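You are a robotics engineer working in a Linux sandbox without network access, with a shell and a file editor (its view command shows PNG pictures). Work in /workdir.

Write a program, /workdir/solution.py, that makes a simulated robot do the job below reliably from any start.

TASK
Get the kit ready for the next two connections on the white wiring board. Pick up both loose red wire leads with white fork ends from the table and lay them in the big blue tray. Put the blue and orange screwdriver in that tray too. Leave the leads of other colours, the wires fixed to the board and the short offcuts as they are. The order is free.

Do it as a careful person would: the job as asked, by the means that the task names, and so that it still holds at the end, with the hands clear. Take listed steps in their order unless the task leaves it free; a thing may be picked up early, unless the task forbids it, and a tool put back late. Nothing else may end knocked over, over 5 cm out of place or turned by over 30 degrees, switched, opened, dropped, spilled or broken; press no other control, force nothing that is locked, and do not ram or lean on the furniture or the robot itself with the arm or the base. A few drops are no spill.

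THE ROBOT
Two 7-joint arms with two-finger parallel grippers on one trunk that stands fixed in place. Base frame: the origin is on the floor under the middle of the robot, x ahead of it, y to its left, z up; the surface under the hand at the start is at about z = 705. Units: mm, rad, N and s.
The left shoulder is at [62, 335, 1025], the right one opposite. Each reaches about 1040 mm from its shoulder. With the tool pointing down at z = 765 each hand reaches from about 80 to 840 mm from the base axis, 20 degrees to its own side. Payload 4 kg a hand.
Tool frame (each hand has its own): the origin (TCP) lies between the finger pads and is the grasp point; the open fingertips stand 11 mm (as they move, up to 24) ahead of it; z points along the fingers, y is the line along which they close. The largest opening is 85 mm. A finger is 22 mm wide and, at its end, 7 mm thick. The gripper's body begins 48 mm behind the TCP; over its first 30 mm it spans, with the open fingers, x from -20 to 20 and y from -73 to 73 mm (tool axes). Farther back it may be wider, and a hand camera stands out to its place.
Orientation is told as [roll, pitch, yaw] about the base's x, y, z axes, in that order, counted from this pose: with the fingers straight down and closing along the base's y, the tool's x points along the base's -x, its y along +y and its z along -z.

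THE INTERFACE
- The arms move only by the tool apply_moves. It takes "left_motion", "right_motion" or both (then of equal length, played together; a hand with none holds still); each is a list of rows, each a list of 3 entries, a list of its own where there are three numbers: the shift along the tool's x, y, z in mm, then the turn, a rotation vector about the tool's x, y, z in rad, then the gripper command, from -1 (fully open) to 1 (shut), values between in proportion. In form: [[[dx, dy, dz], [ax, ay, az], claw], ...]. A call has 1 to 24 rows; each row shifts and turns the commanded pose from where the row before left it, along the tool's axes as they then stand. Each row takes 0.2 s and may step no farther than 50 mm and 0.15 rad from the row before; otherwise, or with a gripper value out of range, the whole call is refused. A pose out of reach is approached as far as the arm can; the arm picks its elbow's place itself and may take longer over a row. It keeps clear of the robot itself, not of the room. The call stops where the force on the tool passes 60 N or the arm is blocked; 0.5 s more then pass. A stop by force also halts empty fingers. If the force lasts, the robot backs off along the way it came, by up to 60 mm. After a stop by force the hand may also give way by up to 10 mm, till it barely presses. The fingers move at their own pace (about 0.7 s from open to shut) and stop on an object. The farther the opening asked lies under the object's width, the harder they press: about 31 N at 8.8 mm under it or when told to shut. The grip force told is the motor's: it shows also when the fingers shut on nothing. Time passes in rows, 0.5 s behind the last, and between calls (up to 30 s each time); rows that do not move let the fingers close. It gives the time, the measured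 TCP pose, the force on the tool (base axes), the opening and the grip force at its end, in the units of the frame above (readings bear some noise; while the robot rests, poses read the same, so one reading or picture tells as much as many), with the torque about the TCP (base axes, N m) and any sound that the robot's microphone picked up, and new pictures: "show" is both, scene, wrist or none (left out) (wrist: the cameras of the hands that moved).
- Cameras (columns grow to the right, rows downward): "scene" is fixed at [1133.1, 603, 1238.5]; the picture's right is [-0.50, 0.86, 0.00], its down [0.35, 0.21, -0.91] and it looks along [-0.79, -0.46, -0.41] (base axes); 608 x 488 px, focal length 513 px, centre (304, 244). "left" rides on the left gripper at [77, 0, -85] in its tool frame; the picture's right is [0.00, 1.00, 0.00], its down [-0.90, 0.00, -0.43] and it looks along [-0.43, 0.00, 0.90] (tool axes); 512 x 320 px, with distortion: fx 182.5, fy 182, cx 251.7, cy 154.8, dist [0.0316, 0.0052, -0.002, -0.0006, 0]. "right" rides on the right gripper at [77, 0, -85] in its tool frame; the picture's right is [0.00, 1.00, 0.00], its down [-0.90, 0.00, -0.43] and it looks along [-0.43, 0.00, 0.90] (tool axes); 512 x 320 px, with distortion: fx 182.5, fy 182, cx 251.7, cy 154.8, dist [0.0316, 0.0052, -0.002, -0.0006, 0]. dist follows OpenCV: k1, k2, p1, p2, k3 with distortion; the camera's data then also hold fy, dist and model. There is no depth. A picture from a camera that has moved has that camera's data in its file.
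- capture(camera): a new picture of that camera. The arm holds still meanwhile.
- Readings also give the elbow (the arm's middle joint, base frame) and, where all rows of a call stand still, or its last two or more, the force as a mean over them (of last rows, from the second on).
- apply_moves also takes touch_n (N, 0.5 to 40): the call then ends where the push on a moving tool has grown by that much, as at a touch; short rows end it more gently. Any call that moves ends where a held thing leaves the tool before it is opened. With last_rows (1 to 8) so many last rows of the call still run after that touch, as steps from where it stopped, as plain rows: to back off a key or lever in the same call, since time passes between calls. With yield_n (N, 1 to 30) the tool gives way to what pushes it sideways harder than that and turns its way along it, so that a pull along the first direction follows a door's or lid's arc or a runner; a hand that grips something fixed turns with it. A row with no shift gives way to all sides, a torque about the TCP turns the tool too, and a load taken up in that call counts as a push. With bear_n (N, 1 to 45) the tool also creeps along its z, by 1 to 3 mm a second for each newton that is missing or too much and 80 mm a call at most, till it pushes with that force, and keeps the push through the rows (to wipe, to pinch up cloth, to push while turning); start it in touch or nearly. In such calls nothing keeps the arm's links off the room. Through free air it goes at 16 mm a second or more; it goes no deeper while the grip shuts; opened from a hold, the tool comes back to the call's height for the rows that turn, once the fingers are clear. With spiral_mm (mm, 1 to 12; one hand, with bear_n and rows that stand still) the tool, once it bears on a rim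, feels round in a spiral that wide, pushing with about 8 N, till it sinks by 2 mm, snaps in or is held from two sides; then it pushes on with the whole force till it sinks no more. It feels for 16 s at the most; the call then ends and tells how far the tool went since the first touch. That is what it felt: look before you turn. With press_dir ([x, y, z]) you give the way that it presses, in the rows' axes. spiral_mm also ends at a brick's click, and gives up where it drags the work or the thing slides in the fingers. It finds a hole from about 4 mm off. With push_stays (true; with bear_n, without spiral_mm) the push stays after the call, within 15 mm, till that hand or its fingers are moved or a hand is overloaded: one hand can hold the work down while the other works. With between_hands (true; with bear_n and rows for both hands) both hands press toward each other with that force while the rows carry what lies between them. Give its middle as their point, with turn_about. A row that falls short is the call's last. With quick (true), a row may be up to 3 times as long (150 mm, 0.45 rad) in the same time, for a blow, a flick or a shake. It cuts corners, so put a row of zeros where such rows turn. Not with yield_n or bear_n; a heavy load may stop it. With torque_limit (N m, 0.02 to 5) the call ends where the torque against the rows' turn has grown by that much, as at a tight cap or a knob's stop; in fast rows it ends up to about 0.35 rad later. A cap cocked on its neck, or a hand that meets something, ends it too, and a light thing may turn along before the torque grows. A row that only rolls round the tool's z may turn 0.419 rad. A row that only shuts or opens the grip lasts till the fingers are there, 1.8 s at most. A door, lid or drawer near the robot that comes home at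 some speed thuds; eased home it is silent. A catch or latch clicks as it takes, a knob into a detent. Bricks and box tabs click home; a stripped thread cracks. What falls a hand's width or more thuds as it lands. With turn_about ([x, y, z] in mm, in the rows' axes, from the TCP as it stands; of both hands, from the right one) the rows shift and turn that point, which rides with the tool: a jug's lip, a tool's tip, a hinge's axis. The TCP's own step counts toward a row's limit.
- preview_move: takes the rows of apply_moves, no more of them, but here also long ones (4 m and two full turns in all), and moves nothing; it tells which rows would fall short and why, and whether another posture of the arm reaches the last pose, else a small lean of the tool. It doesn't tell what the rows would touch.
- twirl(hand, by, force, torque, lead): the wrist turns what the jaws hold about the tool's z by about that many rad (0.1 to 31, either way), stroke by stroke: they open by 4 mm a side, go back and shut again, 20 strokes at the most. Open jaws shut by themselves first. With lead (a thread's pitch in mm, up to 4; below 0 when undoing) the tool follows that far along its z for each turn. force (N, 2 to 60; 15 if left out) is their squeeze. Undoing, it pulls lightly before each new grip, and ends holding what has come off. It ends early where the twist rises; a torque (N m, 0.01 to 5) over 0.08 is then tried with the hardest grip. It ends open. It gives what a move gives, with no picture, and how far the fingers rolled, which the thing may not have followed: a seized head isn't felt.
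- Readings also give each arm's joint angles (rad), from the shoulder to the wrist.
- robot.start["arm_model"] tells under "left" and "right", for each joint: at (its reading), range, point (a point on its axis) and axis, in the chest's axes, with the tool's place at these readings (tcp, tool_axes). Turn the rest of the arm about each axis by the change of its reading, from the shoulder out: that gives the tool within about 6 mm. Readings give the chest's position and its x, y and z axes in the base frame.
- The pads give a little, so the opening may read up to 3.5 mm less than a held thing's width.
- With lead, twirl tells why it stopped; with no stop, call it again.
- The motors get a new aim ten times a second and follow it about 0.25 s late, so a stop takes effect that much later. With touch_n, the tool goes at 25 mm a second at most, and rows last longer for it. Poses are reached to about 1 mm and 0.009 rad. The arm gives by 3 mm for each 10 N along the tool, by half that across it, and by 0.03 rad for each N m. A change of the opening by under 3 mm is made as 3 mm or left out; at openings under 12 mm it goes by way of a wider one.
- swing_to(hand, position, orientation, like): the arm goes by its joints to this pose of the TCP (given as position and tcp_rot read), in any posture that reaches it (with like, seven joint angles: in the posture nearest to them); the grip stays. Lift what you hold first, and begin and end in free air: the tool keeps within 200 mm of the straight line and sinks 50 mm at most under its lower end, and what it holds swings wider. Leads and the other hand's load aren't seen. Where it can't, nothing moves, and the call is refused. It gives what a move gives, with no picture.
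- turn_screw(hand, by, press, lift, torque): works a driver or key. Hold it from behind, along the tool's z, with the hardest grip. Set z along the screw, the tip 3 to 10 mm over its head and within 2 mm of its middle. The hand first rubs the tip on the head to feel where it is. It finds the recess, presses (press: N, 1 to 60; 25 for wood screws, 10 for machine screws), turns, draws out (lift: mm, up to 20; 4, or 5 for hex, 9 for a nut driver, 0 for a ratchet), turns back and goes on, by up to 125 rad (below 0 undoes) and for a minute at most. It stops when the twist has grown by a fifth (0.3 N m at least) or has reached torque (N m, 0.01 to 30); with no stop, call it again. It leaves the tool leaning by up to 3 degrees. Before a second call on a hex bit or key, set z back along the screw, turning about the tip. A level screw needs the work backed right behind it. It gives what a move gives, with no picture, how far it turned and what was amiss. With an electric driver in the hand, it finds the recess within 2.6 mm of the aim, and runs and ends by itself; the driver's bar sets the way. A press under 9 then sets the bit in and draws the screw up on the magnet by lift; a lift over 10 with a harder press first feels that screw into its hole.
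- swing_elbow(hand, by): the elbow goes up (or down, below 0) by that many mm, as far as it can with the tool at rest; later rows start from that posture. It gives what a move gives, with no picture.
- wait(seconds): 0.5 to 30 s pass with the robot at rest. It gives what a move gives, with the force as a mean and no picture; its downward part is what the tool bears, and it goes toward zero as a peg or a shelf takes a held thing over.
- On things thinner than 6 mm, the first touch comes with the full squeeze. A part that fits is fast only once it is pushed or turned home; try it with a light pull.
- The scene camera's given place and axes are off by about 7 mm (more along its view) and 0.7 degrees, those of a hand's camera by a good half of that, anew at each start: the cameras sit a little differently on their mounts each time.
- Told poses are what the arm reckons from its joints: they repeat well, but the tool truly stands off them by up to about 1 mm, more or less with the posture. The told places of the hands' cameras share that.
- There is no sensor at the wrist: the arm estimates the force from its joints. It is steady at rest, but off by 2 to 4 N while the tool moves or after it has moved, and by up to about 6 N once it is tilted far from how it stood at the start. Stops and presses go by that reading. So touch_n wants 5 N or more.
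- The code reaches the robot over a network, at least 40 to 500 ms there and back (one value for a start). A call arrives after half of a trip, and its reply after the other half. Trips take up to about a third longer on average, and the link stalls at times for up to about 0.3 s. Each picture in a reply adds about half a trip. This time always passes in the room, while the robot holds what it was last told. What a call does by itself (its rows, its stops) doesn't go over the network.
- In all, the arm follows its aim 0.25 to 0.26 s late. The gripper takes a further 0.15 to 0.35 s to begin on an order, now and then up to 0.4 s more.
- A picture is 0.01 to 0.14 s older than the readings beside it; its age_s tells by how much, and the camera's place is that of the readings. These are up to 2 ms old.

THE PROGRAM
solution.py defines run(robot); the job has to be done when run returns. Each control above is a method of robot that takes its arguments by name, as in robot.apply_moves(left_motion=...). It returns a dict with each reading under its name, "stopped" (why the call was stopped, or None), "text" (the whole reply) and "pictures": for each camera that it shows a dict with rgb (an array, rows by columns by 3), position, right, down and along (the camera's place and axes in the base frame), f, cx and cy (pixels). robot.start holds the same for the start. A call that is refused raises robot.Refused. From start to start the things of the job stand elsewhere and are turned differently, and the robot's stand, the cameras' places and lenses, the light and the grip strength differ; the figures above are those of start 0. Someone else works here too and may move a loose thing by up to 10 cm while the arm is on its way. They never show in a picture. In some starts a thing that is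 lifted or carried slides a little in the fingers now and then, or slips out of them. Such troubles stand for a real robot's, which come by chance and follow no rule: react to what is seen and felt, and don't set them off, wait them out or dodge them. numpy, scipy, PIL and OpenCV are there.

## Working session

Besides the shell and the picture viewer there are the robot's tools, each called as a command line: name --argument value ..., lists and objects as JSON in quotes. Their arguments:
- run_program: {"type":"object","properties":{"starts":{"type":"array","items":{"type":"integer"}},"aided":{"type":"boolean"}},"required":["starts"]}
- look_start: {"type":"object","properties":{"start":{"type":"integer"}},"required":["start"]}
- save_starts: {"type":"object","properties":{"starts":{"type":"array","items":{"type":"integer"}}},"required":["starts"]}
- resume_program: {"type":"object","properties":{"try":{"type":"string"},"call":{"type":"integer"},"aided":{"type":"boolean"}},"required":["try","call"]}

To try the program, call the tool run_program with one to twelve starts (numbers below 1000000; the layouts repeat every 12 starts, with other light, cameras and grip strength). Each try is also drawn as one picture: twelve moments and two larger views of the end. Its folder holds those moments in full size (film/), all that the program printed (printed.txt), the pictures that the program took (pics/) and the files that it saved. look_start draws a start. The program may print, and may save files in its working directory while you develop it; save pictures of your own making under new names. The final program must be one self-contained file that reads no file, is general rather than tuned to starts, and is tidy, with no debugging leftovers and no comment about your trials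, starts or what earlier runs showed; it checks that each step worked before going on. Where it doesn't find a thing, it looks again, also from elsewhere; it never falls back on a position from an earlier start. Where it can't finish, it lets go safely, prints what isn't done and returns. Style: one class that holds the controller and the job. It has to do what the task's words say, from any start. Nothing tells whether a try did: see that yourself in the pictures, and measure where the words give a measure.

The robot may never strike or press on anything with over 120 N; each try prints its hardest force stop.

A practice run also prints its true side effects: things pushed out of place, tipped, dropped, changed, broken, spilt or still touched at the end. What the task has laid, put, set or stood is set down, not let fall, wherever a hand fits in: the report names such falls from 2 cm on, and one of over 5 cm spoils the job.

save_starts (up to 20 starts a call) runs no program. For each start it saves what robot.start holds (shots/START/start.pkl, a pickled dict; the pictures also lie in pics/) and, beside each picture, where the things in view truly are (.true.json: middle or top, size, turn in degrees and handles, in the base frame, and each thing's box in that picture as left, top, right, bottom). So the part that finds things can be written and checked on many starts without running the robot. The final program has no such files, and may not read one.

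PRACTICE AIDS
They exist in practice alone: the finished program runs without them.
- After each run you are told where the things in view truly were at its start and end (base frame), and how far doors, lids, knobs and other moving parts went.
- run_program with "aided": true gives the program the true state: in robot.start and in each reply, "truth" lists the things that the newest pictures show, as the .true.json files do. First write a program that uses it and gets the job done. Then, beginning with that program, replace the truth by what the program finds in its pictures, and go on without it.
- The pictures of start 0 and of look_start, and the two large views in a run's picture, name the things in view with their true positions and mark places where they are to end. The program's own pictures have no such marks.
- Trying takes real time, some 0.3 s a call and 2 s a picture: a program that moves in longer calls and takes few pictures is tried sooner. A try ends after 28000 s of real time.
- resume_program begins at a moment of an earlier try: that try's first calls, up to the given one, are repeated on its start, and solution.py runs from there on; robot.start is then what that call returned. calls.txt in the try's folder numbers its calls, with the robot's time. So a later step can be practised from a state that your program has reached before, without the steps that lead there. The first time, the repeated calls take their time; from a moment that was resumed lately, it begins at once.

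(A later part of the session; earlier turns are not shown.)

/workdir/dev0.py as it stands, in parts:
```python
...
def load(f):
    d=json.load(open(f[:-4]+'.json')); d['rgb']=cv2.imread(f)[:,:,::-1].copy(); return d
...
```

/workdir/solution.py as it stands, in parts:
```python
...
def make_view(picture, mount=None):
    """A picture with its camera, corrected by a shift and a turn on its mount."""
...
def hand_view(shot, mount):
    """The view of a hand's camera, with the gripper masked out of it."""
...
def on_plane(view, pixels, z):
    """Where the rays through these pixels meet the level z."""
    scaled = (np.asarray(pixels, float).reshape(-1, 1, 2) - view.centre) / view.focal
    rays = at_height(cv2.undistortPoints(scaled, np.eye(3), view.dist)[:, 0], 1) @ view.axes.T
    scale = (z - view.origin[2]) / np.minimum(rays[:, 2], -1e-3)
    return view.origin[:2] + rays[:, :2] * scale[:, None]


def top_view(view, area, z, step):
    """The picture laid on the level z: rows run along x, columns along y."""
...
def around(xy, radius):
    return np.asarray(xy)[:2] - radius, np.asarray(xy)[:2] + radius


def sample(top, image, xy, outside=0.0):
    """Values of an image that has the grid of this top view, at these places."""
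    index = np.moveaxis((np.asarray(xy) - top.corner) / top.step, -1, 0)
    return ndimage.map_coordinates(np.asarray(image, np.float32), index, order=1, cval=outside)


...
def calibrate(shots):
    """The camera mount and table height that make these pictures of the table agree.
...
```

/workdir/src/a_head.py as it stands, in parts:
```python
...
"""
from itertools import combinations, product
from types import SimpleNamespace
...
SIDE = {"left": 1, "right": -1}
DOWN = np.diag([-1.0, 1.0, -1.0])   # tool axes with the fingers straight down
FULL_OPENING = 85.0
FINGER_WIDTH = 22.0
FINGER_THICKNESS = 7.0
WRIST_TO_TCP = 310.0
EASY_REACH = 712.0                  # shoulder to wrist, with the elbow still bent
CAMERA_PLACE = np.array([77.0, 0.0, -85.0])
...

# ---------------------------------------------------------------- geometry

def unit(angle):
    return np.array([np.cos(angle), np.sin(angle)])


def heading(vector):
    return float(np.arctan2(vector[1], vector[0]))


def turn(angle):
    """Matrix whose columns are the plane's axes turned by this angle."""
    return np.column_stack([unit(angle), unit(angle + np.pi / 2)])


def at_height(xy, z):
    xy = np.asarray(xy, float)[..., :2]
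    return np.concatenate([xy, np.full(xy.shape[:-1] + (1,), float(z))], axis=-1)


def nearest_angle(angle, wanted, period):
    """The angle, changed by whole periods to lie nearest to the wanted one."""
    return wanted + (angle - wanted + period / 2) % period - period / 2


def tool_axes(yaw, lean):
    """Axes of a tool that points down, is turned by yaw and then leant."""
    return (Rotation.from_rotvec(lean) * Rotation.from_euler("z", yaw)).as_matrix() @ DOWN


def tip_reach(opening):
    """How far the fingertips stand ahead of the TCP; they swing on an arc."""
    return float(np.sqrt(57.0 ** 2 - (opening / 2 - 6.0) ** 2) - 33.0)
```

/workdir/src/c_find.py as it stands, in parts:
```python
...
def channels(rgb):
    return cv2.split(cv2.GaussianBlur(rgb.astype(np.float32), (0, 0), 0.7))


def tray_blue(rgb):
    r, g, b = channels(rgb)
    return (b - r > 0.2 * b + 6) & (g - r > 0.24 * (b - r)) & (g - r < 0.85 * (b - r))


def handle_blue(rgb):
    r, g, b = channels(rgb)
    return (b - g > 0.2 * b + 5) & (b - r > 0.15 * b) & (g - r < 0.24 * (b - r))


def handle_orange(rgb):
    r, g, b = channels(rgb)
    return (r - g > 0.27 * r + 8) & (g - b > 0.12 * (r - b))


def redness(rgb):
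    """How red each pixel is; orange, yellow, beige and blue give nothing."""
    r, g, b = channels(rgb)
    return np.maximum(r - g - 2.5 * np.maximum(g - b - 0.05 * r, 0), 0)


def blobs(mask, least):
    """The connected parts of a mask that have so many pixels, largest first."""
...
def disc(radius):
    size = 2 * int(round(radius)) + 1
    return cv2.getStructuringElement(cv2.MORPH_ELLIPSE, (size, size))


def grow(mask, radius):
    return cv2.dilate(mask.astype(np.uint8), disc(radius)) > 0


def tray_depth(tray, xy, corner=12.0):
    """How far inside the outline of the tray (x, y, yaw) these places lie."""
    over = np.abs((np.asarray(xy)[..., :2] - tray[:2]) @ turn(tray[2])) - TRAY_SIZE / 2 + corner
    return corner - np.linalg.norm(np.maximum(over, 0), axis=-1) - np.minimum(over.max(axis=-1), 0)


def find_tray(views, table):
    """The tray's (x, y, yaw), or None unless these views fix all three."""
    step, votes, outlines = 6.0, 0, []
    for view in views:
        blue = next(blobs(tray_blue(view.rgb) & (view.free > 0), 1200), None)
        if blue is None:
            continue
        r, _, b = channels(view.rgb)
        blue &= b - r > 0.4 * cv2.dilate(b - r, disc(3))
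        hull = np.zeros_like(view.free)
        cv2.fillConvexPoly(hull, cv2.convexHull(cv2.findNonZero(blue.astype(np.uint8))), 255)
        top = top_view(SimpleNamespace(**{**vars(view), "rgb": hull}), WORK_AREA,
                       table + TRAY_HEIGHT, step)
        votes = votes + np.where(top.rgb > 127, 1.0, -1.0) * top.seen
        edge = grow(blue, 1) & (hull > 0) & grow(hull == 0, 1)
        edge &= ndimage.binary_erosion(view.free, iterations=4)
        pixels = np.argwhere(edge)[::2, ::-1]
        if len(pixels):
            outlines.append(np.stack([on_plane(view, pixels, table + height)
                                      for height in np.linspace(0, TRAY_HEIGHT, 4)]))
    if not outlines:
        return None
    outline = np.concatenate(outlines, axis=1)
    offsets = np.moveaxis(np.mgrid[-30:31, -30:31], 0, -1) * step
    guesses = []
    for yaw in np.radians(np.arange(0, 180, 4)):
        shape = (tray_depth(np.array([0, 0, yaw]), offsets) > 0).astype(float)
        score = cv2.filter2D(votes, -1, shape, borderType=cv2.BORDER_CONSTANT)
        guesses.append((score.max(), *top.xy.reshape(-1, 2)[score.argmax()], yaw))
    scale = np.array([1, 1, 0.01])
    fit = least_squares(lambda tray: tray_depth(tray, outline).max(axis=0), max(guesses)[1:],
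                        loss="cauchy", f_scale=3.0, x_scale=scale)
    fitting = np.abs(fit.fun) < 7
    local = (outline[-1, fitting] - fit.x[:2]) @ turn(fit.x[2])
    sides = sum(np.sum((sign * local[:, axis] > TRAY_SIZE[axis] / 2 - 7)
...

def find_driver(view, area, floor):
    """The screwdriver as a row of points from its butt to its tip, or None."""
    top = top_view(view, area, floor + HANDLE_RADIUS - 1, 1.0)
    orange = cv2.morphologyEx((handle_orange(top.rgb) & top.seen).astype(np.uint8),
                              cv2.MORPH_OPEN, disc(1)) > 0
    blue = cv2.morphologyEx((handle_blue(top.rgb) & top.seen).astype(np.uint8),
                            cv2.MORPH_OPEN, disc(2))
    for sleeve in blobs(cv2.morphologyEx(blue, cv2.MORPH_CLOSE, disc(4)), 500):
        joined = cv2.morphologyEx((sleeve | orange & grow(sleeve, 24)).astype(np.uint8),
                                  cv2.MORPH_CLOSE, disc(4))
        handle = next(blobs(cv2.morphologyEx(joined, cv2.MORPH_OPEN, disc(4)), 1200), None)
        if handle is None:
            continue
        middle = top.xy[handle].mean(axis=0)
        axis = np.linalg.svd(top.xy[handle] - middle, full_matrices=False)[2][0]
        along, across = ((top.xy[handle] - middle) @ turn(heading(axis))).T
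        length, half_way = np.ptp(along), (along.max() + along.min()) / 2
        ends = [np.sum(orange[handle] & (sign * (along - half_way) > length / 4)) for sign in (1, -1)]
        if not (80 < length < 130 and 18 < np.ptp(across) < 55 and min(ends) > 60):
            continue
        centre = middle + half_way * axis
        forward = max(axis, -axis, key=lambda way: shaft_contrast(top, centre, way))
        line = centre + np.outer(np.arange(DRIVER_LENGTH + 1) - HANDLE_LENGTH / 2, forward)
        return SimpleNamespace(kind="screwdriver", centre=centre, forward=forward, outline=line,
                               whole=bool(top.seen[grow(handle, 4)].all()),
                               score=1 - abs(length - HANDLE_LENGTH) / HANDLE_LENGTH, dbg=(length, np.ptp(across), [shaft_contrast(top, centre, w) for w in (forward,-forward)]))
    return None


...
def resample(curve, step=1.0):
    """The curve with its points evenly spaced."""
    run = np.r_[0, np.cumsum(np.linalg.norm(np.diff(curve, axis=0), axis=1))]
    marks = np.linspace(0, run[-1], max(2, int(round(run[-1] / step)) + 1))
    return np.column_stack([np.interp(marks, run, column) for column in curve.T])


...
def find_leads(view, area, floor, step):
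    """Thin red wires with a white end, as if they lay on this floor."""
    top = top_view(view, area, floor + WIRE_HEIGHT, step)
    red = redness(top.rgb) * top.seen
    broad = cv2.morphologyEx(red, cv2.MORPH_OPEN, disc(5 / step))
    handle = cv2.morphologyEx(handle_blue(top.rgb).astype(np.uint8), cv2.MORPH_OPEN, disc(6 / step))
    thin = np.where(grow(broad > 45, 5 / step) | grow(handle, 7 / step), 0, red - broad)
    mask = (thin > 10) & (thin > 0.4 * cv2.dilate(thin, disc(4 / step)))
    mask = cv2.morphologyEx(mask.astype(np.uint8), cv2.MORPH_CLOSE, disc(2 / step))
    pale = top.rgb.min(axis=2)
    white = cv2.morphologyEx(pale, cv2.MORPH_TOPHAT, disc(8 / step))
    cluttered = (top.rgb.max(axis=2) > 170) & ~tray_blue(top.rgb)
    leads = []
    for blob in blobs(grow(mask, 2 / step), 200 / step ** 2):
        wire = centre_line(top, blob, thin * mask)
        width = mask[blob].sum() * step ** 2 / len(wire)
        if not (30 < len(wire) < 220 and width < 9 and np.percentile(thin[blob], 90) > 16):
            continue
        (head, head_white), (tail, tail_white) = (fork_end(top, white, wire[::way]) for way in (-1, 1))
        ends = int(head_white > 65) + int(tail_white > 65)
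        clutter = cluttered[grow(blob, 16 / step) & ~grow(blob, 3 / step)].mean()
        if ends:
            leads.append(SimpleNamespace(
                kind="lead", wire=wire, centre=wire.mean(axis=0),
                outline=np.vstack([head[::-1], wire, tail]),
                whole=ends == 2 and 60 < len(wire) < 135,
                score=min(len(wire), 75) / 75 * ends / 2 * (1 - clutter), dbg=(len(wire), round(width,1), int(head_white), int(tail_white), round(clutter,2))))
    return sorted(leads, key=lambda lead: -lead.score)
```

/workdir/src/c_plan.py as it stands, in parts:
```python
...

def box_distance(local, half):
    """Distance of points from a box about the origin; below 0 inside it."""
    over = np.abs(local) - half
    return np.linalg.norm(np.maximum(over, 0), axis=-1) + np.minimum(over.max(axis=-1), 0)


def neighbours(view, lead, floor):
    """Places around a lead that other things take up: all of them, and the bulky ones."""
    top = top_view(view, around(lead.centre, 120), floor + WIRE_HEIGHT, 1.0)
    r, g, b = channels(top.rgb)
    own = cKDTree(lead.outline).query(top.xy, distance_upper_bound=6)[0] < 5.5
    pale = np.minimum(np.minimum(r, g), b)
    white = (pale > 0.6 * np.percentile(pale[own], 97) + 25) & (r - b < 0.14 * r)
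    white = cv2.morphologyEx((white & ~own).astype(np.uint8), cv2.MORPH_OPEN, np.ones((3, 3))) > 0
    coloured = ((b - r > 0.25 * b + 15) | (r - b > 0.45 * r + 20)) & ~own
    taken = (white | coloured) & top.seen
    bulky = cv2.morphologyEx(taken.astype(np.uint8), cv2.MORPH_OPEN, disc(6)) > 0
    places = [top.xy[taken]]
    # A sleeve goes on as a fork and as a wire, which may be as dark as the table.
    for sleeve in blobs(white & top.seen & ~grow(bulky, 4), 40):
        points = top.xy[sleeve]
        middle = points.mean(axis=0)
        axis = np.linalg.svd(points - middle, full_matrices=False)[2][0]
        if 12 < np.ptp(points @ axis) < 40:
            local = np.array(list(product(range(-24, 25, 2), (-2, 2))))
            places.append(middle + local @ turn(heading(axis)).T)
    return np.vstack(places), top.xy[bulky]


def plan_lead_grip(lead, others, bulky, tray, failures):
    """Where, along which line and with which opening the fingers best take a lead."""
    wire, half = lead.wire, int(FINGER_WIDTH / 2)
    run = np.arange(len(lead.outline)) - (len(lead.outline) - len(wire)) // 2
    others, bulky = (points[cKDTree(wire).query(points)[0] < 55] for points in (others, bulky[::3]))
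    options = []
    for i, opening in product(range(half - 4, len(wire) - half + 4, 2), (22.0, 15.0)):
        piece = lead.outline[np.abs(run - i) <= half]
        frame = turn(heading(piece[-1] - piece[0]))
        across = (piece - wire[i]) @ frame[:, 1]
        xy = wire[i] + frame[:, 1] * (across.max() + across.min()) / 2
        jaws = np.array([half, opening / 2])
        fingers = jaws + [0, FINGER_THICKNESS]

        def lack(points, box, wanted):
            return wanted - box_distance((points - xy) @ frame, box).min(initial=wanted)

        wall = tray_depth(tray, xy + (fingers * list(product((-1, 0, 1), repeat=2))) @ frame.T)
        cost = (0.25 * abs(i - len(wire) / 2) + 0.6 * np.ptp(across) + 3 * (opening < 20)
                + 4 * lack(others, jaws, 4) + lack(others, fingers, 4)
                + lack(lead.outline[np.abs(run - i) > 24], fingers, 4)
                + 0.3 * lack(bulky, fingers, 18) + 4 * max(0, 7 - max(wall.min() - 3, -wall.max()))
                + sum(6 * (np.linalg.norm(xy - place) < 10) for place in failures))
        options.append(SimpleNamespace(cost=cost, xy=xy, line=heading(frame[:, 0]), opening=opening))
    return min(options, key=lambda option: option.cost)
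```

View /workdir/v/m.png

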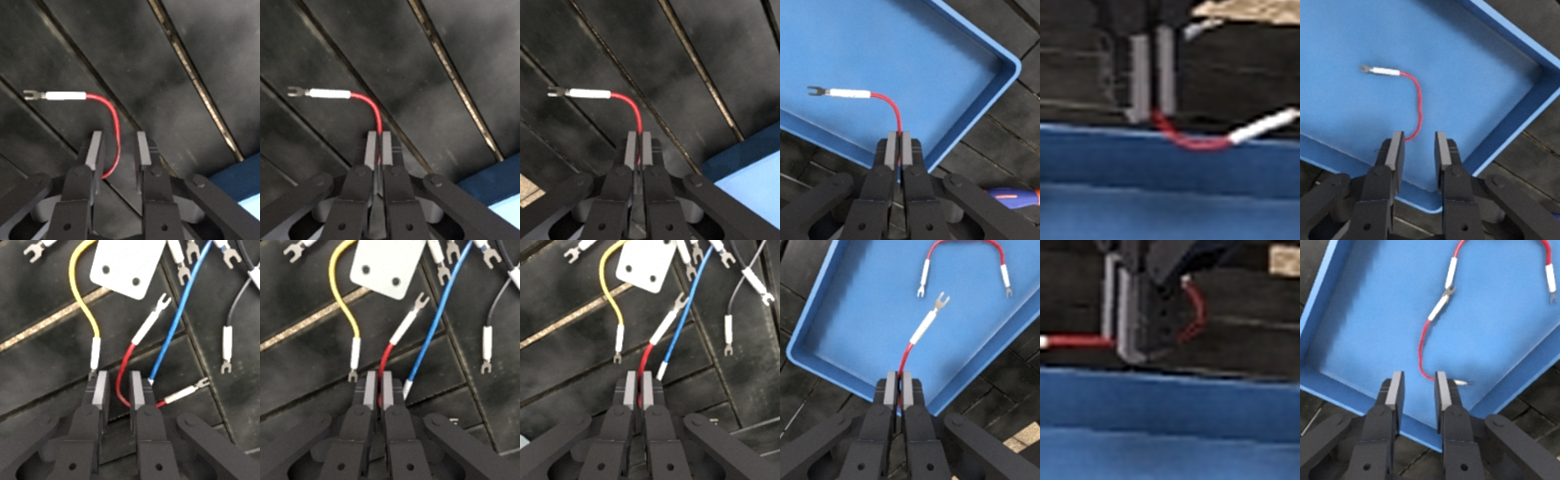

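```bash
cd /workdir; python3 - <<'EOF'
import re
s=open('src/a_head.py').read()
a=s.index("EASY_REACH"); b=s.index("# ------")
s=s[:a]+'''REACH = (285.0, 712.0)              # shoulder to wrist, with the elbow off its stops
CAMERA_PLACE = np.array([77.0, 0.0, -85.0])
TOUCH_FORCE = 6.0

# The things.
NOMINAL_TABLE = 705.0
WORK_AREA = ((180.0, -700.0), (950.0, 850.0))
TRAY_SIZE = np.array([280.0, 190.0])
TRAY_HEIGHT = 30.0
WIRE_HEIGHT = 3.0                   # of a lying lead's centre line
WIRE_LENGTH = 84.0                  # of a lead's red part
HANDLE_RADIUS = 14.5
HANDLE_LENGTH = 105.0
DRIVER_LENGTH = 175.0

# The job. Heights are those of the fingertips over the table.
KIT = {"screwdriver": 1, "lead": 2}
TRIES_PER_THING = 5
CARRY_HEIGHT = 45.0                 # just clears the tray's rim
CLEAR_HEIGHT = 105.0                # clears all that stands on the table
# Poses for looking over one half of the table: x, outward y, height, twist, tilt.
SURVEY_POSES = ((490, 280, 200, 1.6, 0.0), (460, 300, 280, 0.3, 0.1),
                (580, 230, 260, 0.0, 0.3), (500, 280, 170, -1.6, 0.0))
SPARE_POSES = ((500, 60, 200, -1.5, 0.1), (520, 40, 240, 0.0, 0.3), (480, 60, 180, 1.5, 0.0))
SEARCH_PLACES = ((660, 180), (400, 180), (400, 520), (660, 520),
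                 (400, -130), (640, -130), (600, -420), (400, -420))


'''+s[b:]
open('src/a_head.py','w').write(s)

s=open('src/c_find.py').read()
s=re.sub(r", dbg=\(length.*?\]\)\)",")",s); s=re.sub(r", dbg=\(len\(wire\).*?2\)\)\)\)","))",s)
a=s.index("def tray_depth"); b=s.index("def find_driver")
s=s[:a]+'''def tray_depth(tray, xy, corner=12.0):
    """How far inside the outline of the tray (x, y, yaw) these places lie."""
    local = (np.asarray(xy)[..., :2] - tray[:2]) @ turn(tray[2])
    return corner - box_distance(local, TRAY_SIZE / 2 - corner)


def tray_silhouette(view, table):
    """The big blue patch of a picture, and its edge cast on levels from foot to rim."""
    hull = np.zeros_like(view.free)
    blue = next(blobs(grow(tray_blue(view.rgb), 3), 1500), None)
    if blue is not None:
        r, _, b = channels(view.rgb)
        blue &= tray_blue(view.rgb) & (b - r > 0.4 * cv2.dilate(b - r, disc(3)))
        blue = cv2.morphologyEx(blue.astype(np.uint8), cv2.MORPH_OPEN, disc(3))
        if blue.any():
            cv2.fillConvexPoly(hull, cv2.convexHull(cv2.findNonZero(blue)), 255)
            edge = grow(blue, 1) & (hull > 0) & grow(hull == 0, 1)
            pixels = np.argwhere(edge & ndimage.binary_erosion(view.free, iterations=4))[::2, ::-1]
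            if len(pixels):
                return hull, np.stack([on_plane(view, pixels, table + height)
                                       for height in np.linspace(0, TRAY_HEIGHT, 4)])
    return hull, np.zeros((4, 0, 2))


def find_tray(views, table):
    """The tray's (x, y, yaw), or None unless these views show three of its sides."""
    step, votes, outlines = 6.0, 0, []
    for view in views:
        hull, outline = tray_silhouette(view, table)
        top = top_view(SimpleNamespace(**{**vars(view), "rgb": hull}), WORK_AREA,
                       table + TRAY_HEIGHT, step)
        votes = votes + np.where(top.rgb > 127, 1.0, -1.0) * top.seen
        outlines.append(outline)
    outline = np.concatenate(outlines, axis=1)
    if outline.shape[1] < 40:
        return None
    offsets = np.moveaxis(np.mgrid[-30:31, -30:31], 0, -1) * step
    guesses = []
    for yaw in np.radians(np.arange(0, 180, 4)):
        shape = (tray_depth(np.array([0, 0, yaw]), offsets) > 0).astype(float)
        score = cv2.filter2D(votes, -1, shape, borderType=cv2.BORDER_CONSTANT)
        guesses.append((score.max(), *top.xy.reshape(-1, 2)[score.argmax()], yaw))
    fit = least_squares(lambda tray: tray_depth(tray, outline).max(axis=0), max(guesses)[1:],
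                        loss="cauchy", f_scale=3.0, x_scale=[1, 1, 0.01])
    fitting = np.abs(fit.fun) < 7
    local = (outline[-1, fitting] - fit.x[:2]) @ turn(fit.x[2])
    sides = sum(np.sum((sign * local[:, axis] > TRAY_SIZE[axis] / 2 - 7)
                       & (np.abs(local[:, 1 - axis]) < TRAY_SIZE[1 - axis] / 2 - 15)) >= 8
                for axis, sign in product((0, 1), (1, -1)))
    return fit.x if sides >= 3 and fitting.mean() > 0.7 else None


def shows_tray_at(view, tray, table):
    """Whether the part of the tray that this view shows bears out this pose."""
    outline = tray_silhouette(view, table)[1]
    fitting = np.abs(tray_depth(tray, outline).max(axis=0)) < 8
    return len(fitting) > 30 and fitting.mean() > 0.8


'''+s[b:]
s=s.replace('''    """The screwdriver as a row of points from its butt to its tip, or None."""''','''    """Blue handles with two orange ends; the outline runs from the butt to the tip."""''').replace("def find_driver(","def find_drivers(")
s=s.replace('''        return SimpleNamespace(kind="screwdriver", centre=centre, forward=forward, outline=line,
                               whole=bool(top.seen[grow(handle, 4)].all()),
                               score=1 - abs(length - HANDLE_LENGTH) / HANDLE_LENGTH)
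    return None
''','''        drivers.append(SimpleNamespace(
            kind="screwdriver", centre=centre, forward=forward, outline=line, radius=HANDLE_RADIUS,
            amount=1.0, whole=length > 97 and top.seen[grow(handle, 4)].all(),
            score=1 - abs(length - HANDLE_LENGTH) / HANDLE_LENGTH))
    return drivers
''').replace("    for sleeve in blobs(cv2.morphologyEx(blue,","    drivers = []\n    for sleeve in blobs(cv2.morphologyEx(blue,")
s=s.replace('''    white = cv2.morphologyEx(pale, cv2.MORPH_TOPHAT, disc(8 / step))
''','''    ground = cv2.morphologyEx(pale, cv2.MORPH_OPEN, disc(8 / step))
    white = (pale - ground) / (270.0 - ground)
''').replace("int(head_white > 65) + int(tail_white > 65)","int(head_white > 0.28) + int(tail_white > 0.28)")
s=s.replace('''                outline=np.vstack([head[::-1], wire, tail]),
                whole=''','''                outline=np.vstack([head[::-1], wire, tail]), radius=WIRE_HEIGHT,
                amount=len(wire) / WIRE_LENGTH, whole=''')
s=s.replace("    return sorted(leads, key=lambda lead: -lead.score)\n","""    return leads


def find_things(view, area, floor, step=1.0):
    return find_drivers(view, area, floor) + find_leads(view, area, floor, step)


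def wire_shift(view, wire, floor):
    \"\"\"How far a wire shows from where it was seen before; None if it has left.\"\"\"
    top = top_view(view, around(wire.mean(axis=0), 80), floor + WIRE_HEIGHT, 0.5)
    visible = wire[sample(top, ~grow(~top.seen, 4), wire) > 0.9]
    if len(visible) < 15:
        return None
    shifts = np.array(list(product(np.arange(-6, 6.1, 0.5), repeat=2)))
    red = sample(top, redness(top.rgb), visible + shifts[:, None])
    best = np.argmax(red.mean(axis=1) * (1 - 0.02 * np.linalg.norm(shifts, axis=1)))
    return shifts[best] if np.mean(red[best] > 20) > 0.6 else None
""")
open('src/c_find.py','w').write(s)

s=open('src/c_plan.py').read()
a=s.index("def box_distance"); b=s.index("def neighbours")
box=s[a:b]; s=s[:a]+s[b:]
h=open('src/a_head.py').read().replace("def tool_axes",box+"def tool_axes"); open('src/a_head.py','w').write(h)
s=s.replace("def neighbours(view, lead, floor):","def neighbours(view, thing, tray, floor):").replace("Places around a lead that other things take up: all of them, and the bulky ones.","Places near a thing that others take up, the tray aside: all, and the bulky ones.")
s=s.replace("around(lead.centre, 120)","around(thing.centre, 170)").replace("own = cKDTree(lead.outline).query(top.xy, distance_upper_bound=6)[0] < 5.5","own = np.isfinite(cKDTree(thing.outline).query(top.xy, distance_upper_bound=thing.radius + 2.5)[0])")
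s=s.replace("white = (pale > 0.6 * np.percentile(pale[own], 97) + 25) & (r - b < 0.14 * r)","white = (pale > 165) & (r - b < 0.14 * r)")
s=s.replace("""    taken = (white | coloured) & top.seen
    bulky = cv2.morphologyEx(taken.astype(np.uint8), cv2.MORPH_OPEN, disc(6)) > 0
    places = [top.xy[taken]]
""","""    coloured &= ~(tray_blue(top.rgb) & (tray_depth(tray, top.xy) > -25))
    bulky = cv2.morphologyEx((white & top.seen).astype(np.uint8), cv2.MORPH_OPEN, disc(6)) > 0
    bulky &= tray_depth(tray, top.xy) < -10
    places = [top.xy[(white | coloured) & top.seen]]
""").replace("(r - b < 0.14 * r)","(np.abs(r - b) < 0.15 * pale)")
s=s.replace("def plan_lead_grip(",'''def rim_conflict(tray, xy, line, opening):
    """By how much fingers lowered here would come too near the tray's wall."""
    half = np.array([FINGER_WIDTH / 2, opening / 2 + FINGER_THICKNESS])
    depth = tray_depth(tray, xy + (half * list(product((-1, 0, 1), repeat=2))) @ turn(line).T)
    return max(0.0, 6 - max(depth.min() - 3, -depth.max()))


def plan_driver_grip(driver, tray, failures):
    """Where and with which opening the fingers best take the screwdriver's handle."""
    line, options = heading(driver.forward), []
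    for along, opening in product(range(-36, 41, 4), (52.0, 44.0, 37.0)):
        xy = driver.centre + along * driver.forward
        cost = (0.2 * abs(along + 8) + 0.2 * (52 - opening) + 2 * rim_conflict(tray, xy, line, opening)
                + sum(3 * (np.linalg.norm(xy - place) < 10) for place in failures))
        options.append(SimpleNamespace(cost=cost, xy=xy, line=line, opening=opening))
    return min(options, key=lambda option: option.cost)


def plan_lead_grip(''')
a=s.index("        wall = tray_depth"); 
s=s[:a]+'''        cost = (0.25 * abs(i - len(wire) / 2) + 1.2 * np.ptp(across) + 3 * (opening < 20)
                + 4 * lack(others, jaws, 4) + lack(others, fingers, 4)
                + lack(lead.outline[np.abs(run - i) > 24], fingers, 4)
                + 0.3 * lack(bulky, fingers, 18) + 4 * rim_conflict(tray, xy, line, opening)
                + sum(6 * (np.linalg.norm(xy - place) < 10) for place in failures))
        options.append(SimpleNamespace(cost=cost, xy=xy, line=line, opening=opening))
    return min(options, key=lambda option: option.cost)


def plan_way(load, start, goal, bulky):
    """A point to pass and a height that keep a carried thing off bulky ones."""
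    if len(bulky) == 0:
        return start, CARRY_HEIGHT
    tree, options = cKDTree(bulky), []
    for via in [start] + [start + 90 * unit(angle) for angle in np.arange(12) * np.pi / 6]:
        way = resample(np.array([start, via, goal]), 8.0)
        gaps = tree.query(way[:, None] + load.outline[::6] @ turn(load.yaw).T)[0].min(axis=1)
        if gaps.min() >= min(gaps[0] - 2, load.radius + 20):
            options.append((len(way), via))
    if not options:
        return start, CLEAR_HEIGHT
    return min(options, key=lambda option: option[0])[1], CARRY_HEIGHT


def plan_places(load, tray, contents, yaw):
    """Places in the tray for a hand at this yaw, and how badly each suits its load."""
    local = np.array(list(product(range(-120, 121, 6), range(-72, 73, 6))))
    places = tray[:2] + local @ turn(tray[2]).T
    fingers = np.array(list(product((-1, 1), (-1, 0, 1)))) * [
        FINGER_WIDTH / 2, load.release / 2 + FINGER_THICKNESS]
    shape = np.vstack([load.outline[::6], load.outline[-1:], fingers])
    radius = np.r_[np.full(len(shape) - len(fingers), load.radius), np.zeros(len(fingers))]
    points = places[:, None] + shape @ turn(yaw).T
    cost = 3 * np.maximum(0, 22 - (tray_depth(tray, points) - radius).min(axis=1))
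    for thing in contents:
        gap = (cKDTree(thing.outline).query(points)[0] - radius - thing.radius).min(axis=1)
        cost += 1.5 * np.maximum(0, 20 - gap)
    # Leave room for the rest: the screwdriver along a side, each lead toward an end.
    spread = ((points - tray[:2]) @ turn(tray[2]))[..., 1 if load.kind == "screwdriver" else 0]
    return places, cost - 0.4 * np.maximum(spread.min(axis=1), -spread.max(axis=1))


'''
s=s.replace("        frame = turn(heading(piece[-1] - piece[0]))\n","        line = heading(piece[-1] - piece[0])\n        frame = turn(line)\n")
open('src/c_plan.py','w').write(s)
EOF
cat > src/d_ctl.py <<'EOF'
# -------------------------------------------------- the controller and job

class KitPacker:
    """Drives both arms and does the job. A step that fails raises RuntimeError."""

    def __init__(self, robot):
        self.robot = robot
        self.state = robot.start
        self.arms = {}
        for hand in SIDE:
            model = robot.start["arm_model"][hand]
            self.arms[hand] = SimpleNamespace(
                aim=self.measured_pose(hand, 0.0),    # commanded TCP, yaw and lean
                opening=FULL_OPENING,
                shoulder=np.add(model["point"][1], robot.start["chest position"]),
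                half_turn=-np.pi * np.sign(model["axis"][6][2] * model["at"][6]),
                mount=np.zeros(6), surveyed=False, parked=False,
                seen_table=NOMINAL_TABLE, felt_table=NOMINAL_TABLE)
        self.tray = None
        self.contents = []        # what the last look into the tray showed
        self.sightings = []       # things seen outside it, not yet looked at closely
        self.failed_grips = []

    # Motion

    def measured(self, hand):
        turned = Rotation.from_euler("xyz", self.state[hand + "_tcp_rot"])
        return np.array(self.state[hand + "_position"], float), turned.as_matrix() @ DOWN

    def measured_pose(self, hand, near_yaw):
        position, axes = self.measured(hand)
        lean = Rotation.align_vectors([axes[:, 2]], [DOWN[:, 2]])[0]
        yaw = nearest_angle(heading(lean.inv().apply(-axes[:, 0])), near_yaw, 2 * np.pi)
        return np.r_[position, yaw, lean.as_rotvec()]

    def tip(self, hand):
        """Where the tips of the shut fingers are."""
        position, axes = self.measured(hand)
        return position + axes[:, 2] * tip_reach(0)

    def height(self, hand):
        return self.tip(hand)[2] - self.arms[hand].felt_table

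    def yaw(self, hand):
        return self.arms[hand].aim[3]

    def easy_yaw(self, hand, xy):
        """The yaw that leaves the last joint in the middle of its range."""
        arm = self.arms[hand]
        return heading(np.asarray(xy)[:2] - arm.shoulder[:2]) + arm.half_turn

    def reach_lean(self, hand, tip, yaw, tilt):
        """The lean for a tilt about the tool's y, with what it takes to reach this point."""
        lean = tilt * at_height(unit(yaw + np.pi / 2), 0)
        lever = WRIST_TO_TCP + tip_reach(0)
        span = tip - tool_axes(yaw, lean)[:, 2] * lever - self.arms[hand].shoulder
        radius = np.hypot(*span[:2])
        limits = np.sqrt(np.maximum(np.square(REACH) - span[2] ** 2, 240 ** 2))
        outward = np.arcsin(np.clip((radius - np.clip(radius, *limits)) / lever, -0.5, 0.6))
        return lean + outward * at_height(unit(heading(span) - np.pi / 2), 0)

    def drive(self, hand, end, speed, feel=False):
        """One straight move to a pose. With feel it ends at a touch, and tells if it did."""
        arm = self.arms[hand]
        start, way = arm.aim, end - arm.aim
        swing = np.hypot(way[3], np.linalg.norm(way[4:]))
        count = int(max(np.linalg.norm(way[:3]) / (0.2 * speed), swing / 0.125)) + 1
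        shares = np.ones(count) if feel else np.r_[0.4, np.ones(count - 1), 0.45, 0.15]
        stages = start + np.outer(np.r_[0, np.cumsum(shares)] / count, way)
        axes = [tool_axes(stage[3], stage[4:]) for stage in stages]
        rows = [[(axes[i].T @ (stages[i + 1] - stages[i])[:3]).tolist(),
                 Rotation.from_matrix(axes[i].T @ axes[i + 1]).as_rotvec().tolist(),
                 self.claw(hand)] for i in range(len(shares))]
        options = {"touch_n": TOUCH_FORCE} if feel else {}
        for first in range(0, len(rows), 24):
            options[hand + "_motion"] = rows[first:first + 24]
            self.state = self.robot.apply_moves(**options)
            if self.state["stopped"]:
                break
        arm.parked = False
        stopped = self.state["stopped"]
        reached = self.measured_pose(hand, stages[min(first + 12, len(rows)), 3])
        if stopped and feel and "as much as was asked" in stopped:
            arm.aim = np.r_[end[:2], reached[2], end[3:]]
            return True
        miss = np.abs(reached - end)
        astray = stopped or miss[:3].max() > 3 or miss[3:].max() > 0.018
        arm.aim = reached if astray else end + 0.2 * (reached - end)
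        if stopped:
            raise RuntimeError(stopped)
        return False

    def move(self, hand, xy, height, yaw=None, tilt=0.0, speed=220.0):
        """Bring the fingertips to a point in free air."""
        yaw = self.yaw(hand) if yaw is None else yaw
        tip = at_height(xy, self.arms[hand].felt_table + height)
        lean = self.reach_lean(hand, tip, yaw, tilt)
        end = np.r_[tip - tool_axes(yaw, lean)[:, 2] * tip_reach(0), yaw, lean]
        for tolerance in (3, 10):
            self.drive(hand, end, speed)
            if np.linalg.norm(self.tip(hand) - tip) < tolerance:
                return
        raise RuntimeError(f"the {hand} hand does not reach {np.round(tip)}")

    def to_height(self, hand, height, speed=100.0, feel=False):
        """Go straight up or down."""
        arm = self.arms[hand]
        end = arm.aim.copy()
        end[2] = arm.felt_table + height - tool_axes(end[3], end[4:])[2, 2] * tip_reach(0)
        return self.drive(hand, end, speed, feel)

    def touch_down(self, hand):
        """Lower the hand gently till it touches, and give its height there."""
        if not self.to_height(hand, -18, speed=12.0, feel=True):
            raise RuntimeError("nothing is felt under the hand")
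        return self.height(hand)

    def rise(self, hand):
        if self.height(hand) < CLEAR_HEIGHT - 15:
            self.move(hand, self.tip(hand), CLEAR_HEIGHT, speed=150.0)

    def claw(self, hand):
        return 1 - 2 * self.arms[hand].opening / FULL_OPENING

    def set_fingers(self, hand, opening):
        self.arms[hand].opening = opening
        row = [[0, 0, 0], [0, 0, 0], self.claw(hand)]
        self.state = self.robot.apply_moves(**{hand + "_motion": [row]})

    def width(self, hand):
        return self.state[hand + "_gripper_width"]

    def park(self, hand):
        """Take a hand out to its own side, with its camera toward the table's middle."""
        if not self.arms[hand].parked:
            xy = (400.0, 580.0 * SIDE[hand])
            yaw = nearest_angle(-SIDE[hand] * np.pi / 2, self.easy_yaw(hand, xy), 2 * np.pi)
            self.rise(hand)
            self.move(hand, xy, 270, yaw, tilt=-0.4)
            self.arms[hand].parked = True

    def use(self, hand):
        """Make way for this hand, and calibrate it if that is still to do."""
        self.park("left" if hand == "right" else "right")
        if not self.arms[hand].surveyed:
            self.survey(hand)
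        return hand

    def hand_for(self, xy):
        """The hand that best reaches both this place and the tray."""
        def stretch(hand):
            shoulder = self.arms[hand].shoulder[:2]
            to_tray = 0 if self.tray is None else np.linalg.norm(self.tray[:2] - shoulder) - 130
            return max(np.linalg.norm(xy - shoulder), to_tray)
        return min(SIDE, key=stretch)

    # Looking

    def shoot(self, hand):
        position, axes = self.measured(hand)
        return SimpleNamespace(picture=self.robot.capture(camera=hand)["pictures"][hand],
                               position=position, axes=axes, opening=self.width(hand))

    def look(self, camera):
        if camera in SIDE:
            return hand_view(self.shoot(camera), self.arms[camera].mount)
        return make_view(self.robot.capture(camera=camera)["pictures"][camera])

    def look_down(self, hand, xy, height, yaws=None, tilt=0.2):
        """A view from this height straight above a place, at the handiest of these yaws."""
        arm, easy = self.arms[hand], self.easy_yaw(hand, xy)
        if yaws is None:
            yaws = np.clip(self.yaw(hand) + np.arange(-8, 9) * 0.4, easy - 1.7, easy + 1.7)
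        options = []
        for yaw in yaws:
            tip = eye = at_height(xy, arm.felt_table + height)
            for _ in range(4):
                lean = self.reach_lean(hand, tip, yaw, tilt)
                tip = eye + tool_axes(yaw, lean) @ ([0, 0, tip_reach(0)] - CAMERA_PLACE)
            strain = np.linalg.norm(lean[:2] - tilt * unit(yaw + np.pi / 2))
            options.append((25 * strain + abs(yaw - self.yaw(hand)), yaw, tip))
        _, yaw, tip = min(options, key=lambda option: option[0])
        self.rise(hand)
        if arm.opening > 0:
            arm.opening = FULL_OPENING
        self.move(hand, tip, tip[2] - arm.felt_table, yaw, tilt)
        return self.look(hand)

    def survey(self, hand):
        """Look over this hand's half of the table, and calibrate its camera by that."""
        arm, shots = self.arms[hand], []
        for poses in (SURVEY_POSES, SPARE_POSES):
            for x, y, height, twist, tilt in poses:
                xy = (x, y * SIDE[hand])
                self.move(hand, xy, height, self.easy_yaw(hand, xy) - np.sign(arm.half_turn) * twist, tilt)
                shots.append(self.shoot(hand))
            mount, table, support = calibrate(shots)
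            if support >= 120:
                break
        if support >= 25:
            arm.mount, arm.seen_table, arm.felt_table = mount, table, table
        arm.surveyed = True
        self.take_note([hand_view(shot, arm.mount) for shot in shots], arm.seen_table)

    def take_note(self, views, table):
        """Keep in mind where these views show the tray and the things outside it."""
        tray = find_tray(views, table)
        if tray is not None:
            self.tray = tray
        for view in views:
            self.sightings += [thing for thing in find_things(view, WORK_AREA, table)
                               if thing.score > 0.3 and not self.in_tray(thing)]

    def in_tray(self, thing):
        return self.tray is not None and tray_depth(self.tray, thing.outline).min() > -2

    def look_in_tray(self, hand):
        """Find the tray afresh from above, and what lies in it."""
        for height in (260, 400):
            xy = self.tray[:2]
            across = nearest_angle(self.tray[2] + np.pi / 2, self.easy_yaw(hand, xy), np.pi)
            view = self.look_down(hand, xy, height, across + np.array([-0.3, 0, 0.3]))
            table = self.arms[hand].seen_table
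            tray = find_tray([view], table)
            if tray is not None:
                self.tray = tray
                things = find_things(view, around(tray, 260), table + 2, 0.8)
                self.contents = [thing for thing in things if self.in_tray(thing)]
                self.sightings += [thing for thing in things if thing.whole and not self.in_tray(thing)]
                if np.linalg.norm(tray[:2] - xy) < 30:
                    return
        if tray is None:
            self.tray = None
            raise RuntimeError("the tray is not where it was")

    def lacking(self, kind):
        """How many things of this kind the tray still lacks."""
        amount = sum(thing.amount for thing in self.contents if thing.kind == kind)
        return max(0, KIT[kind] - int(amount + 0.5))

    def search(self):
        """Look from one new place after another, pausing after each."""
        for hand in ("right", "left"):
            if not self.arms[hand].surveyed:
                self.use(hand)
                yield
        self.take_note([self.look("scene")], self.arms["right"].felt_table)
        yield
        for xy in np.array(SEARCH_PLACES, float):
            hand = self.use("left" if xy[1] > 0 else "right")
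            self.take_note([self.look_down(hand, xy, 320)], self.arms[hand].seen_table)
            yield

    def locate(self, kind):
        """A hand, its close view and the thing in it, for a thing not yet in the tray."""
        for _ in chain([None], self.search()):
            for _ in range(4):
                known = [thing for thing in self.sightings if thing.kind == kind]
                if not known or self.tray is None:
                    break
                xy = max(known, key=lambda thing: thing.score).centre
                hand = self.use(self.hand_for(xy))
                self.forget(kind, xy)
                found = self.inspect(hand, kind, xy)
                if found:
                    self.forget(kind, found[1].centre)
                    return hand, *found
        return None

    def forget(self, kind, xy):
        self.sightings = [thing for thing in self.sightings
                          if thing.kind != kind or np.linalg.norm(thing.centre - xy) > 45]

    def inspect(self, hand, kind, xy):
        """Get a thing near this place right under the camera; give the view and the thing."""
        wide, looked_wide, half_seen = False, False, False
        yaws = None
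        for _ in range(6):
            view = self.look_down(hand, xy, 360 if wide else 215, yaws)
            things = find_things(view, around(xy, 230), self.arms[hand].seen_table, 0.7)
            things = [thing for thing in things
                      if thing.kind == kind and thing.score > 0.25 and not self.in_tray(thing)]
            if not things and looked_wide:
                return None
            if not things:
                wide = looked_wide = True
                continue
            thing = max(things, key=lambda thing: thing.score - np.linalg.norm(thing.centre - xy) / 400)
            centred = not wide and np.linalg.norm(thing.centre - xy) < 20
            if centred and (thing.whole or half_seen and thing.score > 0.4):
                return view, thing
            if centred and half_seen:
                return None
            xy, wide, yaws = thing.centre, False, None
            if centred:
                half_seen = True
                yaws = [nearest_angle(self.yaw(hand) + np.pi / 2, self.easy_yaw(hand, xy), np.pi)]
        return None

    # Handling

    def pick(self, hand, view, thing):
        """Grip a thing and lift it. Gives the load, with its outline in the hand's axes."""
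        arm, is_lead = self.arms[hand], thing.kind == "lead"
        others, bulky = neighbours(view, thing, self.tray, arm.seen_table)
        grip = (plan_lead_grip(thing, others, bulky, self.tray, self.failed_grips) if is_lead
                else plan_driver_grip(thing, self.tray, self.failed_grips))
        yaw = nearest_angle(grip.line, self.easy_yaw(hand, grip.xy), np.pi)
        arm.opening = grip.opening
        self.move(hand, grip.xy, CLEAR_HEIGHT - 10, yaw)
        self.move(hand, grip.xy, 45, speed=120.0)
        xy = grip.xy + self.last_shift(hand, thing)
        depth = tray_depth(self.tray, thing.outline)
        near_rim = depth.max() > -10 or rim_conflict(self.tray, xy, yaw, grip.opening) > 0
        self.move(hand, xy, 42 if near_rim else 18, speed=60.0)
        height = self.touch_down(hand)
        short = tip_reach(0) - tip_reach(grip.opening)
        if abs(height + short) < 10 and not near_rim:
            arm.felt_table += height + short
        if not is_lead:
            self.to_height(hand, self.height(hand) + short + 2.5, speed=30.0)
        self.set_fingers(hand, 0.0)
        low, high = (0.5, 6.5) if is_lead else (13, 34)
        if not low < self.width(hand) < high:
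            self.failed_grips.append(grip.xy)
            self.set_fingers(hand, grip.opening)
            raise RuntimeError(f"the fingers did not shut on the {thing.kind}")
        self.to_height(hand, max(CARRY_HEIGHT, height + 20), speed=50.0)
        return SimpleNamespace(kind=thing.kind, outline=(thing.outline - grip.xy) @ turn(yaw),
                               radius=thing.radius, yaw=yaw, bulky=bulky, least_width=low,
                               release=18.0 if is_lead else 42.0)

    def last_shift(self, hand, thing):
        """Check from just above that a thing has stayed, and give the last correction."""
        view, table = self.look(hand), self.arms[hand].seen_table
        if thing.kind == "lead":
            depth = tray_depth(self.tray, thing.outline)
            draped = depth.min() < 0 < depth.max()
            shift = np.zeros(2) if draped else wire_shift(view, thing.wire, table)
        else:
            top = top_view(view, around(thing.centre, 60), table + HANDLE_RADIUS, 1.0)
            covered = sample(top, handle_blue(top.rgb) | handle_orange(top.rgb), thing.outline[10:95])
            shift = np.zeros(2) if covered.mean() > 0.6 else None
        if shift is None:
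            raise RuntimeError(f"the {thing.kind} is no longer where it was")
        return shift

    def check_held(self, hand, load):
        if self.width(hand) < load.least_width:
            raise RuntimeError(f"the {load.kind} is no longer in the fingers")

    def choose_place(self, hand, load):
        """The best free place in the tray for this load, and the hand's yaw there."""
        easy, options = self.easy_yaw(hand, self.tray), []
        square = nearest_angle(self.tray[2], easy, np.pi / 18)
        for yaw in square + np.arange(-10, 11) * np.pi / 18:
            places, cost = plan_places(load, self.tray, self.contents, yaw)
            radius = np.linalg.norm(places - self.arms[hand].shoulder[:2], axis=1)
            cost += 0.2 * np.abs(radius - np.clip(radius, *REACH)) + 3 * abs(yaw - self.yaw(hand))
            cost += 0.02 * np.linalg.norm(places - self.tip(hand)[:2], axis=1)
            options.append((cost.min(), places[cost.argmin()], yaw))
        return min(options, key=lambda option: option[0])[1:]

    def tray_has_stayed(self, hand):
        """Check the tray from above it with a load in the hand; find it anew if it has moved."""
        table, views = self.arms[hand].seen_table, [self.look(hand)]
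        if shows_tray_at(views[0], self.tray, table):
            return True
        tray = None
        for camera in ("left" if hand == "right" else "right", "scene"):
            if tray is None:
                views.append(self.look(camera))
                tray = find_tray(views, table)
        if tray is None:
            tray = find_tray([self.look_down(hand, self.tray, 340)], table)
        if tray is None:
            raise RuntimeError("the tray is not where it was")
        tray[2] = nearest_angle(tray[2], self.tray[2], np.pi)
        for thing in self.contents:
            thing.outline = tray[:2] + (thing.outline - self.tray[:2]) @ turn(tray[2] - self.tray[2]).T
        change, self.tray = np.abs(tray - self.tray), tray
        return change[:2].max() < 8 and change[2] < 0.05

    def place(self, hand, load):
        """Carry the load to the tray and set it down in there."""
        self.check_held(hand, load)
        start = self.tip(hand)[:2]
        via, height = plan_way(load, start, self.choose_place(hand, load)[0], load.bulky)
        if np.linalg.norm(via - start) > 1 or height > self.height(hand) + 10:
            self.move(hand, via, height, speed=120.0)
        for _ in range(3):
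            xy, yaw = self.choose_place(hand, load)
            self.move(hand, xy, height, yaw, speed=160.0)
            self.check_held(hand, load)
            if not self.tray_has_stayed(hand):
                continue
            self.move(hand, xy, 20, speed=50.0)
            if self.touch_down(hand) < 14:
                self.let_go(hand, load.release)
                return
            self.to_height(hand, height)
        raise RuntimeError(f"the {load.kind} did not come to rest on the tray's floor")

    def let_go(self, hand, opening):
        """Open a hand that is in touch, and draw it out gently."""
        self.to_height(hand, self.height(hand) + 0.8)
        self.set_fingers(hand, opening)
        self.to_height(hand, self.height(hand) + 40, speed=50.0)

    def free_hand(self, hand):
        """After a mishap: set down whatever is still held, and get clear."""
        if self.arms[hand].opening == 0 and self.width(hand) > 0.5:
            with suppress(RuntimeError):
                self.touch_down(hand)
        if self.arms[hand].opening == 0:
            self.set_fingers(hand, min(self.width(hand) + 15, FULL_OPENING))
        with suppress(RuntimeError):
            self.rise(hand)

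    # The job

    def fetch(self, kind):
        """Try once to bring a thing of this kind to the tray. False if none is found."""
        found = self.locate(kind)
        if found is None:
            return False
        hand, view, thing = found
        try:
            self.place(hand, self.pick(hand, view, thing))
        except RuntimeError as trouble:
            print(f"Trying the {kind} again: {trouble}")
            self.sightings.append(SimpleNamespace(kind=kind, centre=self.tip(hand)[:2], score=2.0))
            self.free_hand(hand)
            if tray_depth(self.tray, self.tip(hand)) < -120:
                return True
        self.look_in_tray(hand)
        return True

    def run(self):
        for kind, number in KIT.items():
            for _ in range(number * TRIES_PER_THING):
                try:
                    if not self.lacking(kind) or not self.fetch(kind):
                        break
                except (RuntimeError, self.robot.Refused) as trouble:
                    print(f"Starting over with the {kind}: {trouble}")
                    for hand in SIDE:
                        self.free_hand(hand)
        for hand in SIDE:
            self.free_hand(hand)
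        missing = [f"{self.lacking(kind)} {kind}" for kind in KIT if self.lacking(kind)]
        print("Not in the tray: " + ", ".join(missing) if missing
              else "Both red leads and the screwdriver lie in the tray.")


def run(robot):
    KitPacker(robot).run()
EOF
sed -i 's/^from itertools import combinations, product/from contextlib import suppress\nfrom itertools import chain, combinations, product/' src/a_head.py
cat > dbg.py <<'EOF'


import pickle as _pk, time as _tm, functools as _ft
def _fmt(v):
    if isinstance(v,np.ndarray): return str(np.round(v,2).tolist()) if v.size<9 else f'<{v.shape}>'
    if isinstance(v,(float,np.floating)): return f'{v:.2f}'
    if isinstance(v,SimpleNamespace): return '{'+' '.join(f'{k}={_fmt(x)}' for k,x in vars(v).items() if k in('kind','centre','score','whole','amount','cost','xy','line','opening') and 'rgb' not in vars(v))+'}'
    if isinstance(v,(list,tuple)): return '['+','.join(map(_fmt,v))+']'
    return str(v)
def run(robot):
    log=open('log.txt','w'); k=KitPacker(robot); views=[]; depth=[0]
    def wrap(name,f,enter):
        def g(*a,**kw):
            head=f"{k.state['time_s']:6.1f} {'  '*depth[0]}{name} {_fmt(a)} {_fmt(list(kw.items())) if kw else ''}"
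            if enter: print(head,file=log,flush=True)
            depth[0]+=1
            try: r=f(*a,**kw)
            except Exception as e: print(head,'RAISED',e,file=log,flush=True); raise
            finally: depth[0]-=1
            if name=='look': views.append((k.state['time_s'],a[0],r)); head+=f' #{len(views)-1}'
            if name=='take_note' and len(a[0])>1: views.extend((k.state['time_s'],'survey',v) for v in a[0])
            h=a[0] if a and isinstance(a[0],str) and a[0] in SIDE else None
            if not enter: print(head,'->',_fmt(r),(f"tip {np.round(k.tip(h),1).tolist()} w {k.width(h)} q {np.round(k.state[h+'_joint angles'],1).tolist()}" if h else ''),[l for l in k.state['text'].split('\n') if 'sound' in l or 'heard' in l] or '',file=log,flush=True)
            return r
        return g
    for n in 'move to_height set_fingers look last_shift choose_place tray_has_stayed lacking'.split(): setattr(k,n,wrap(n,getattr(k,n),False))
    for n in 'fetch inspect pick place look_in_tray free_hand survey take_note'.split(): setattr(k,n,wrap(n,getattr(k,n),True))
    G=KitPacker.run.__globals__
    for n in 'calibrate find_tray find_things plan_lead_grip plan_driver_grip plan_way'.split(): G[n]=wrap(n,G[n],False)
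    if 'hook' in G: hook(k)
    try: k.run()
    finally:
        _pk.dump((views,k.arms,k.tray,k.contents),open('views.pkl','wb')); log.close()
EOF
cat src/[a-d]_*.py dbg.py > solution.py; python3 -c "import solution"; grep -n dbg src/*.py
```

```text
(no output)
```

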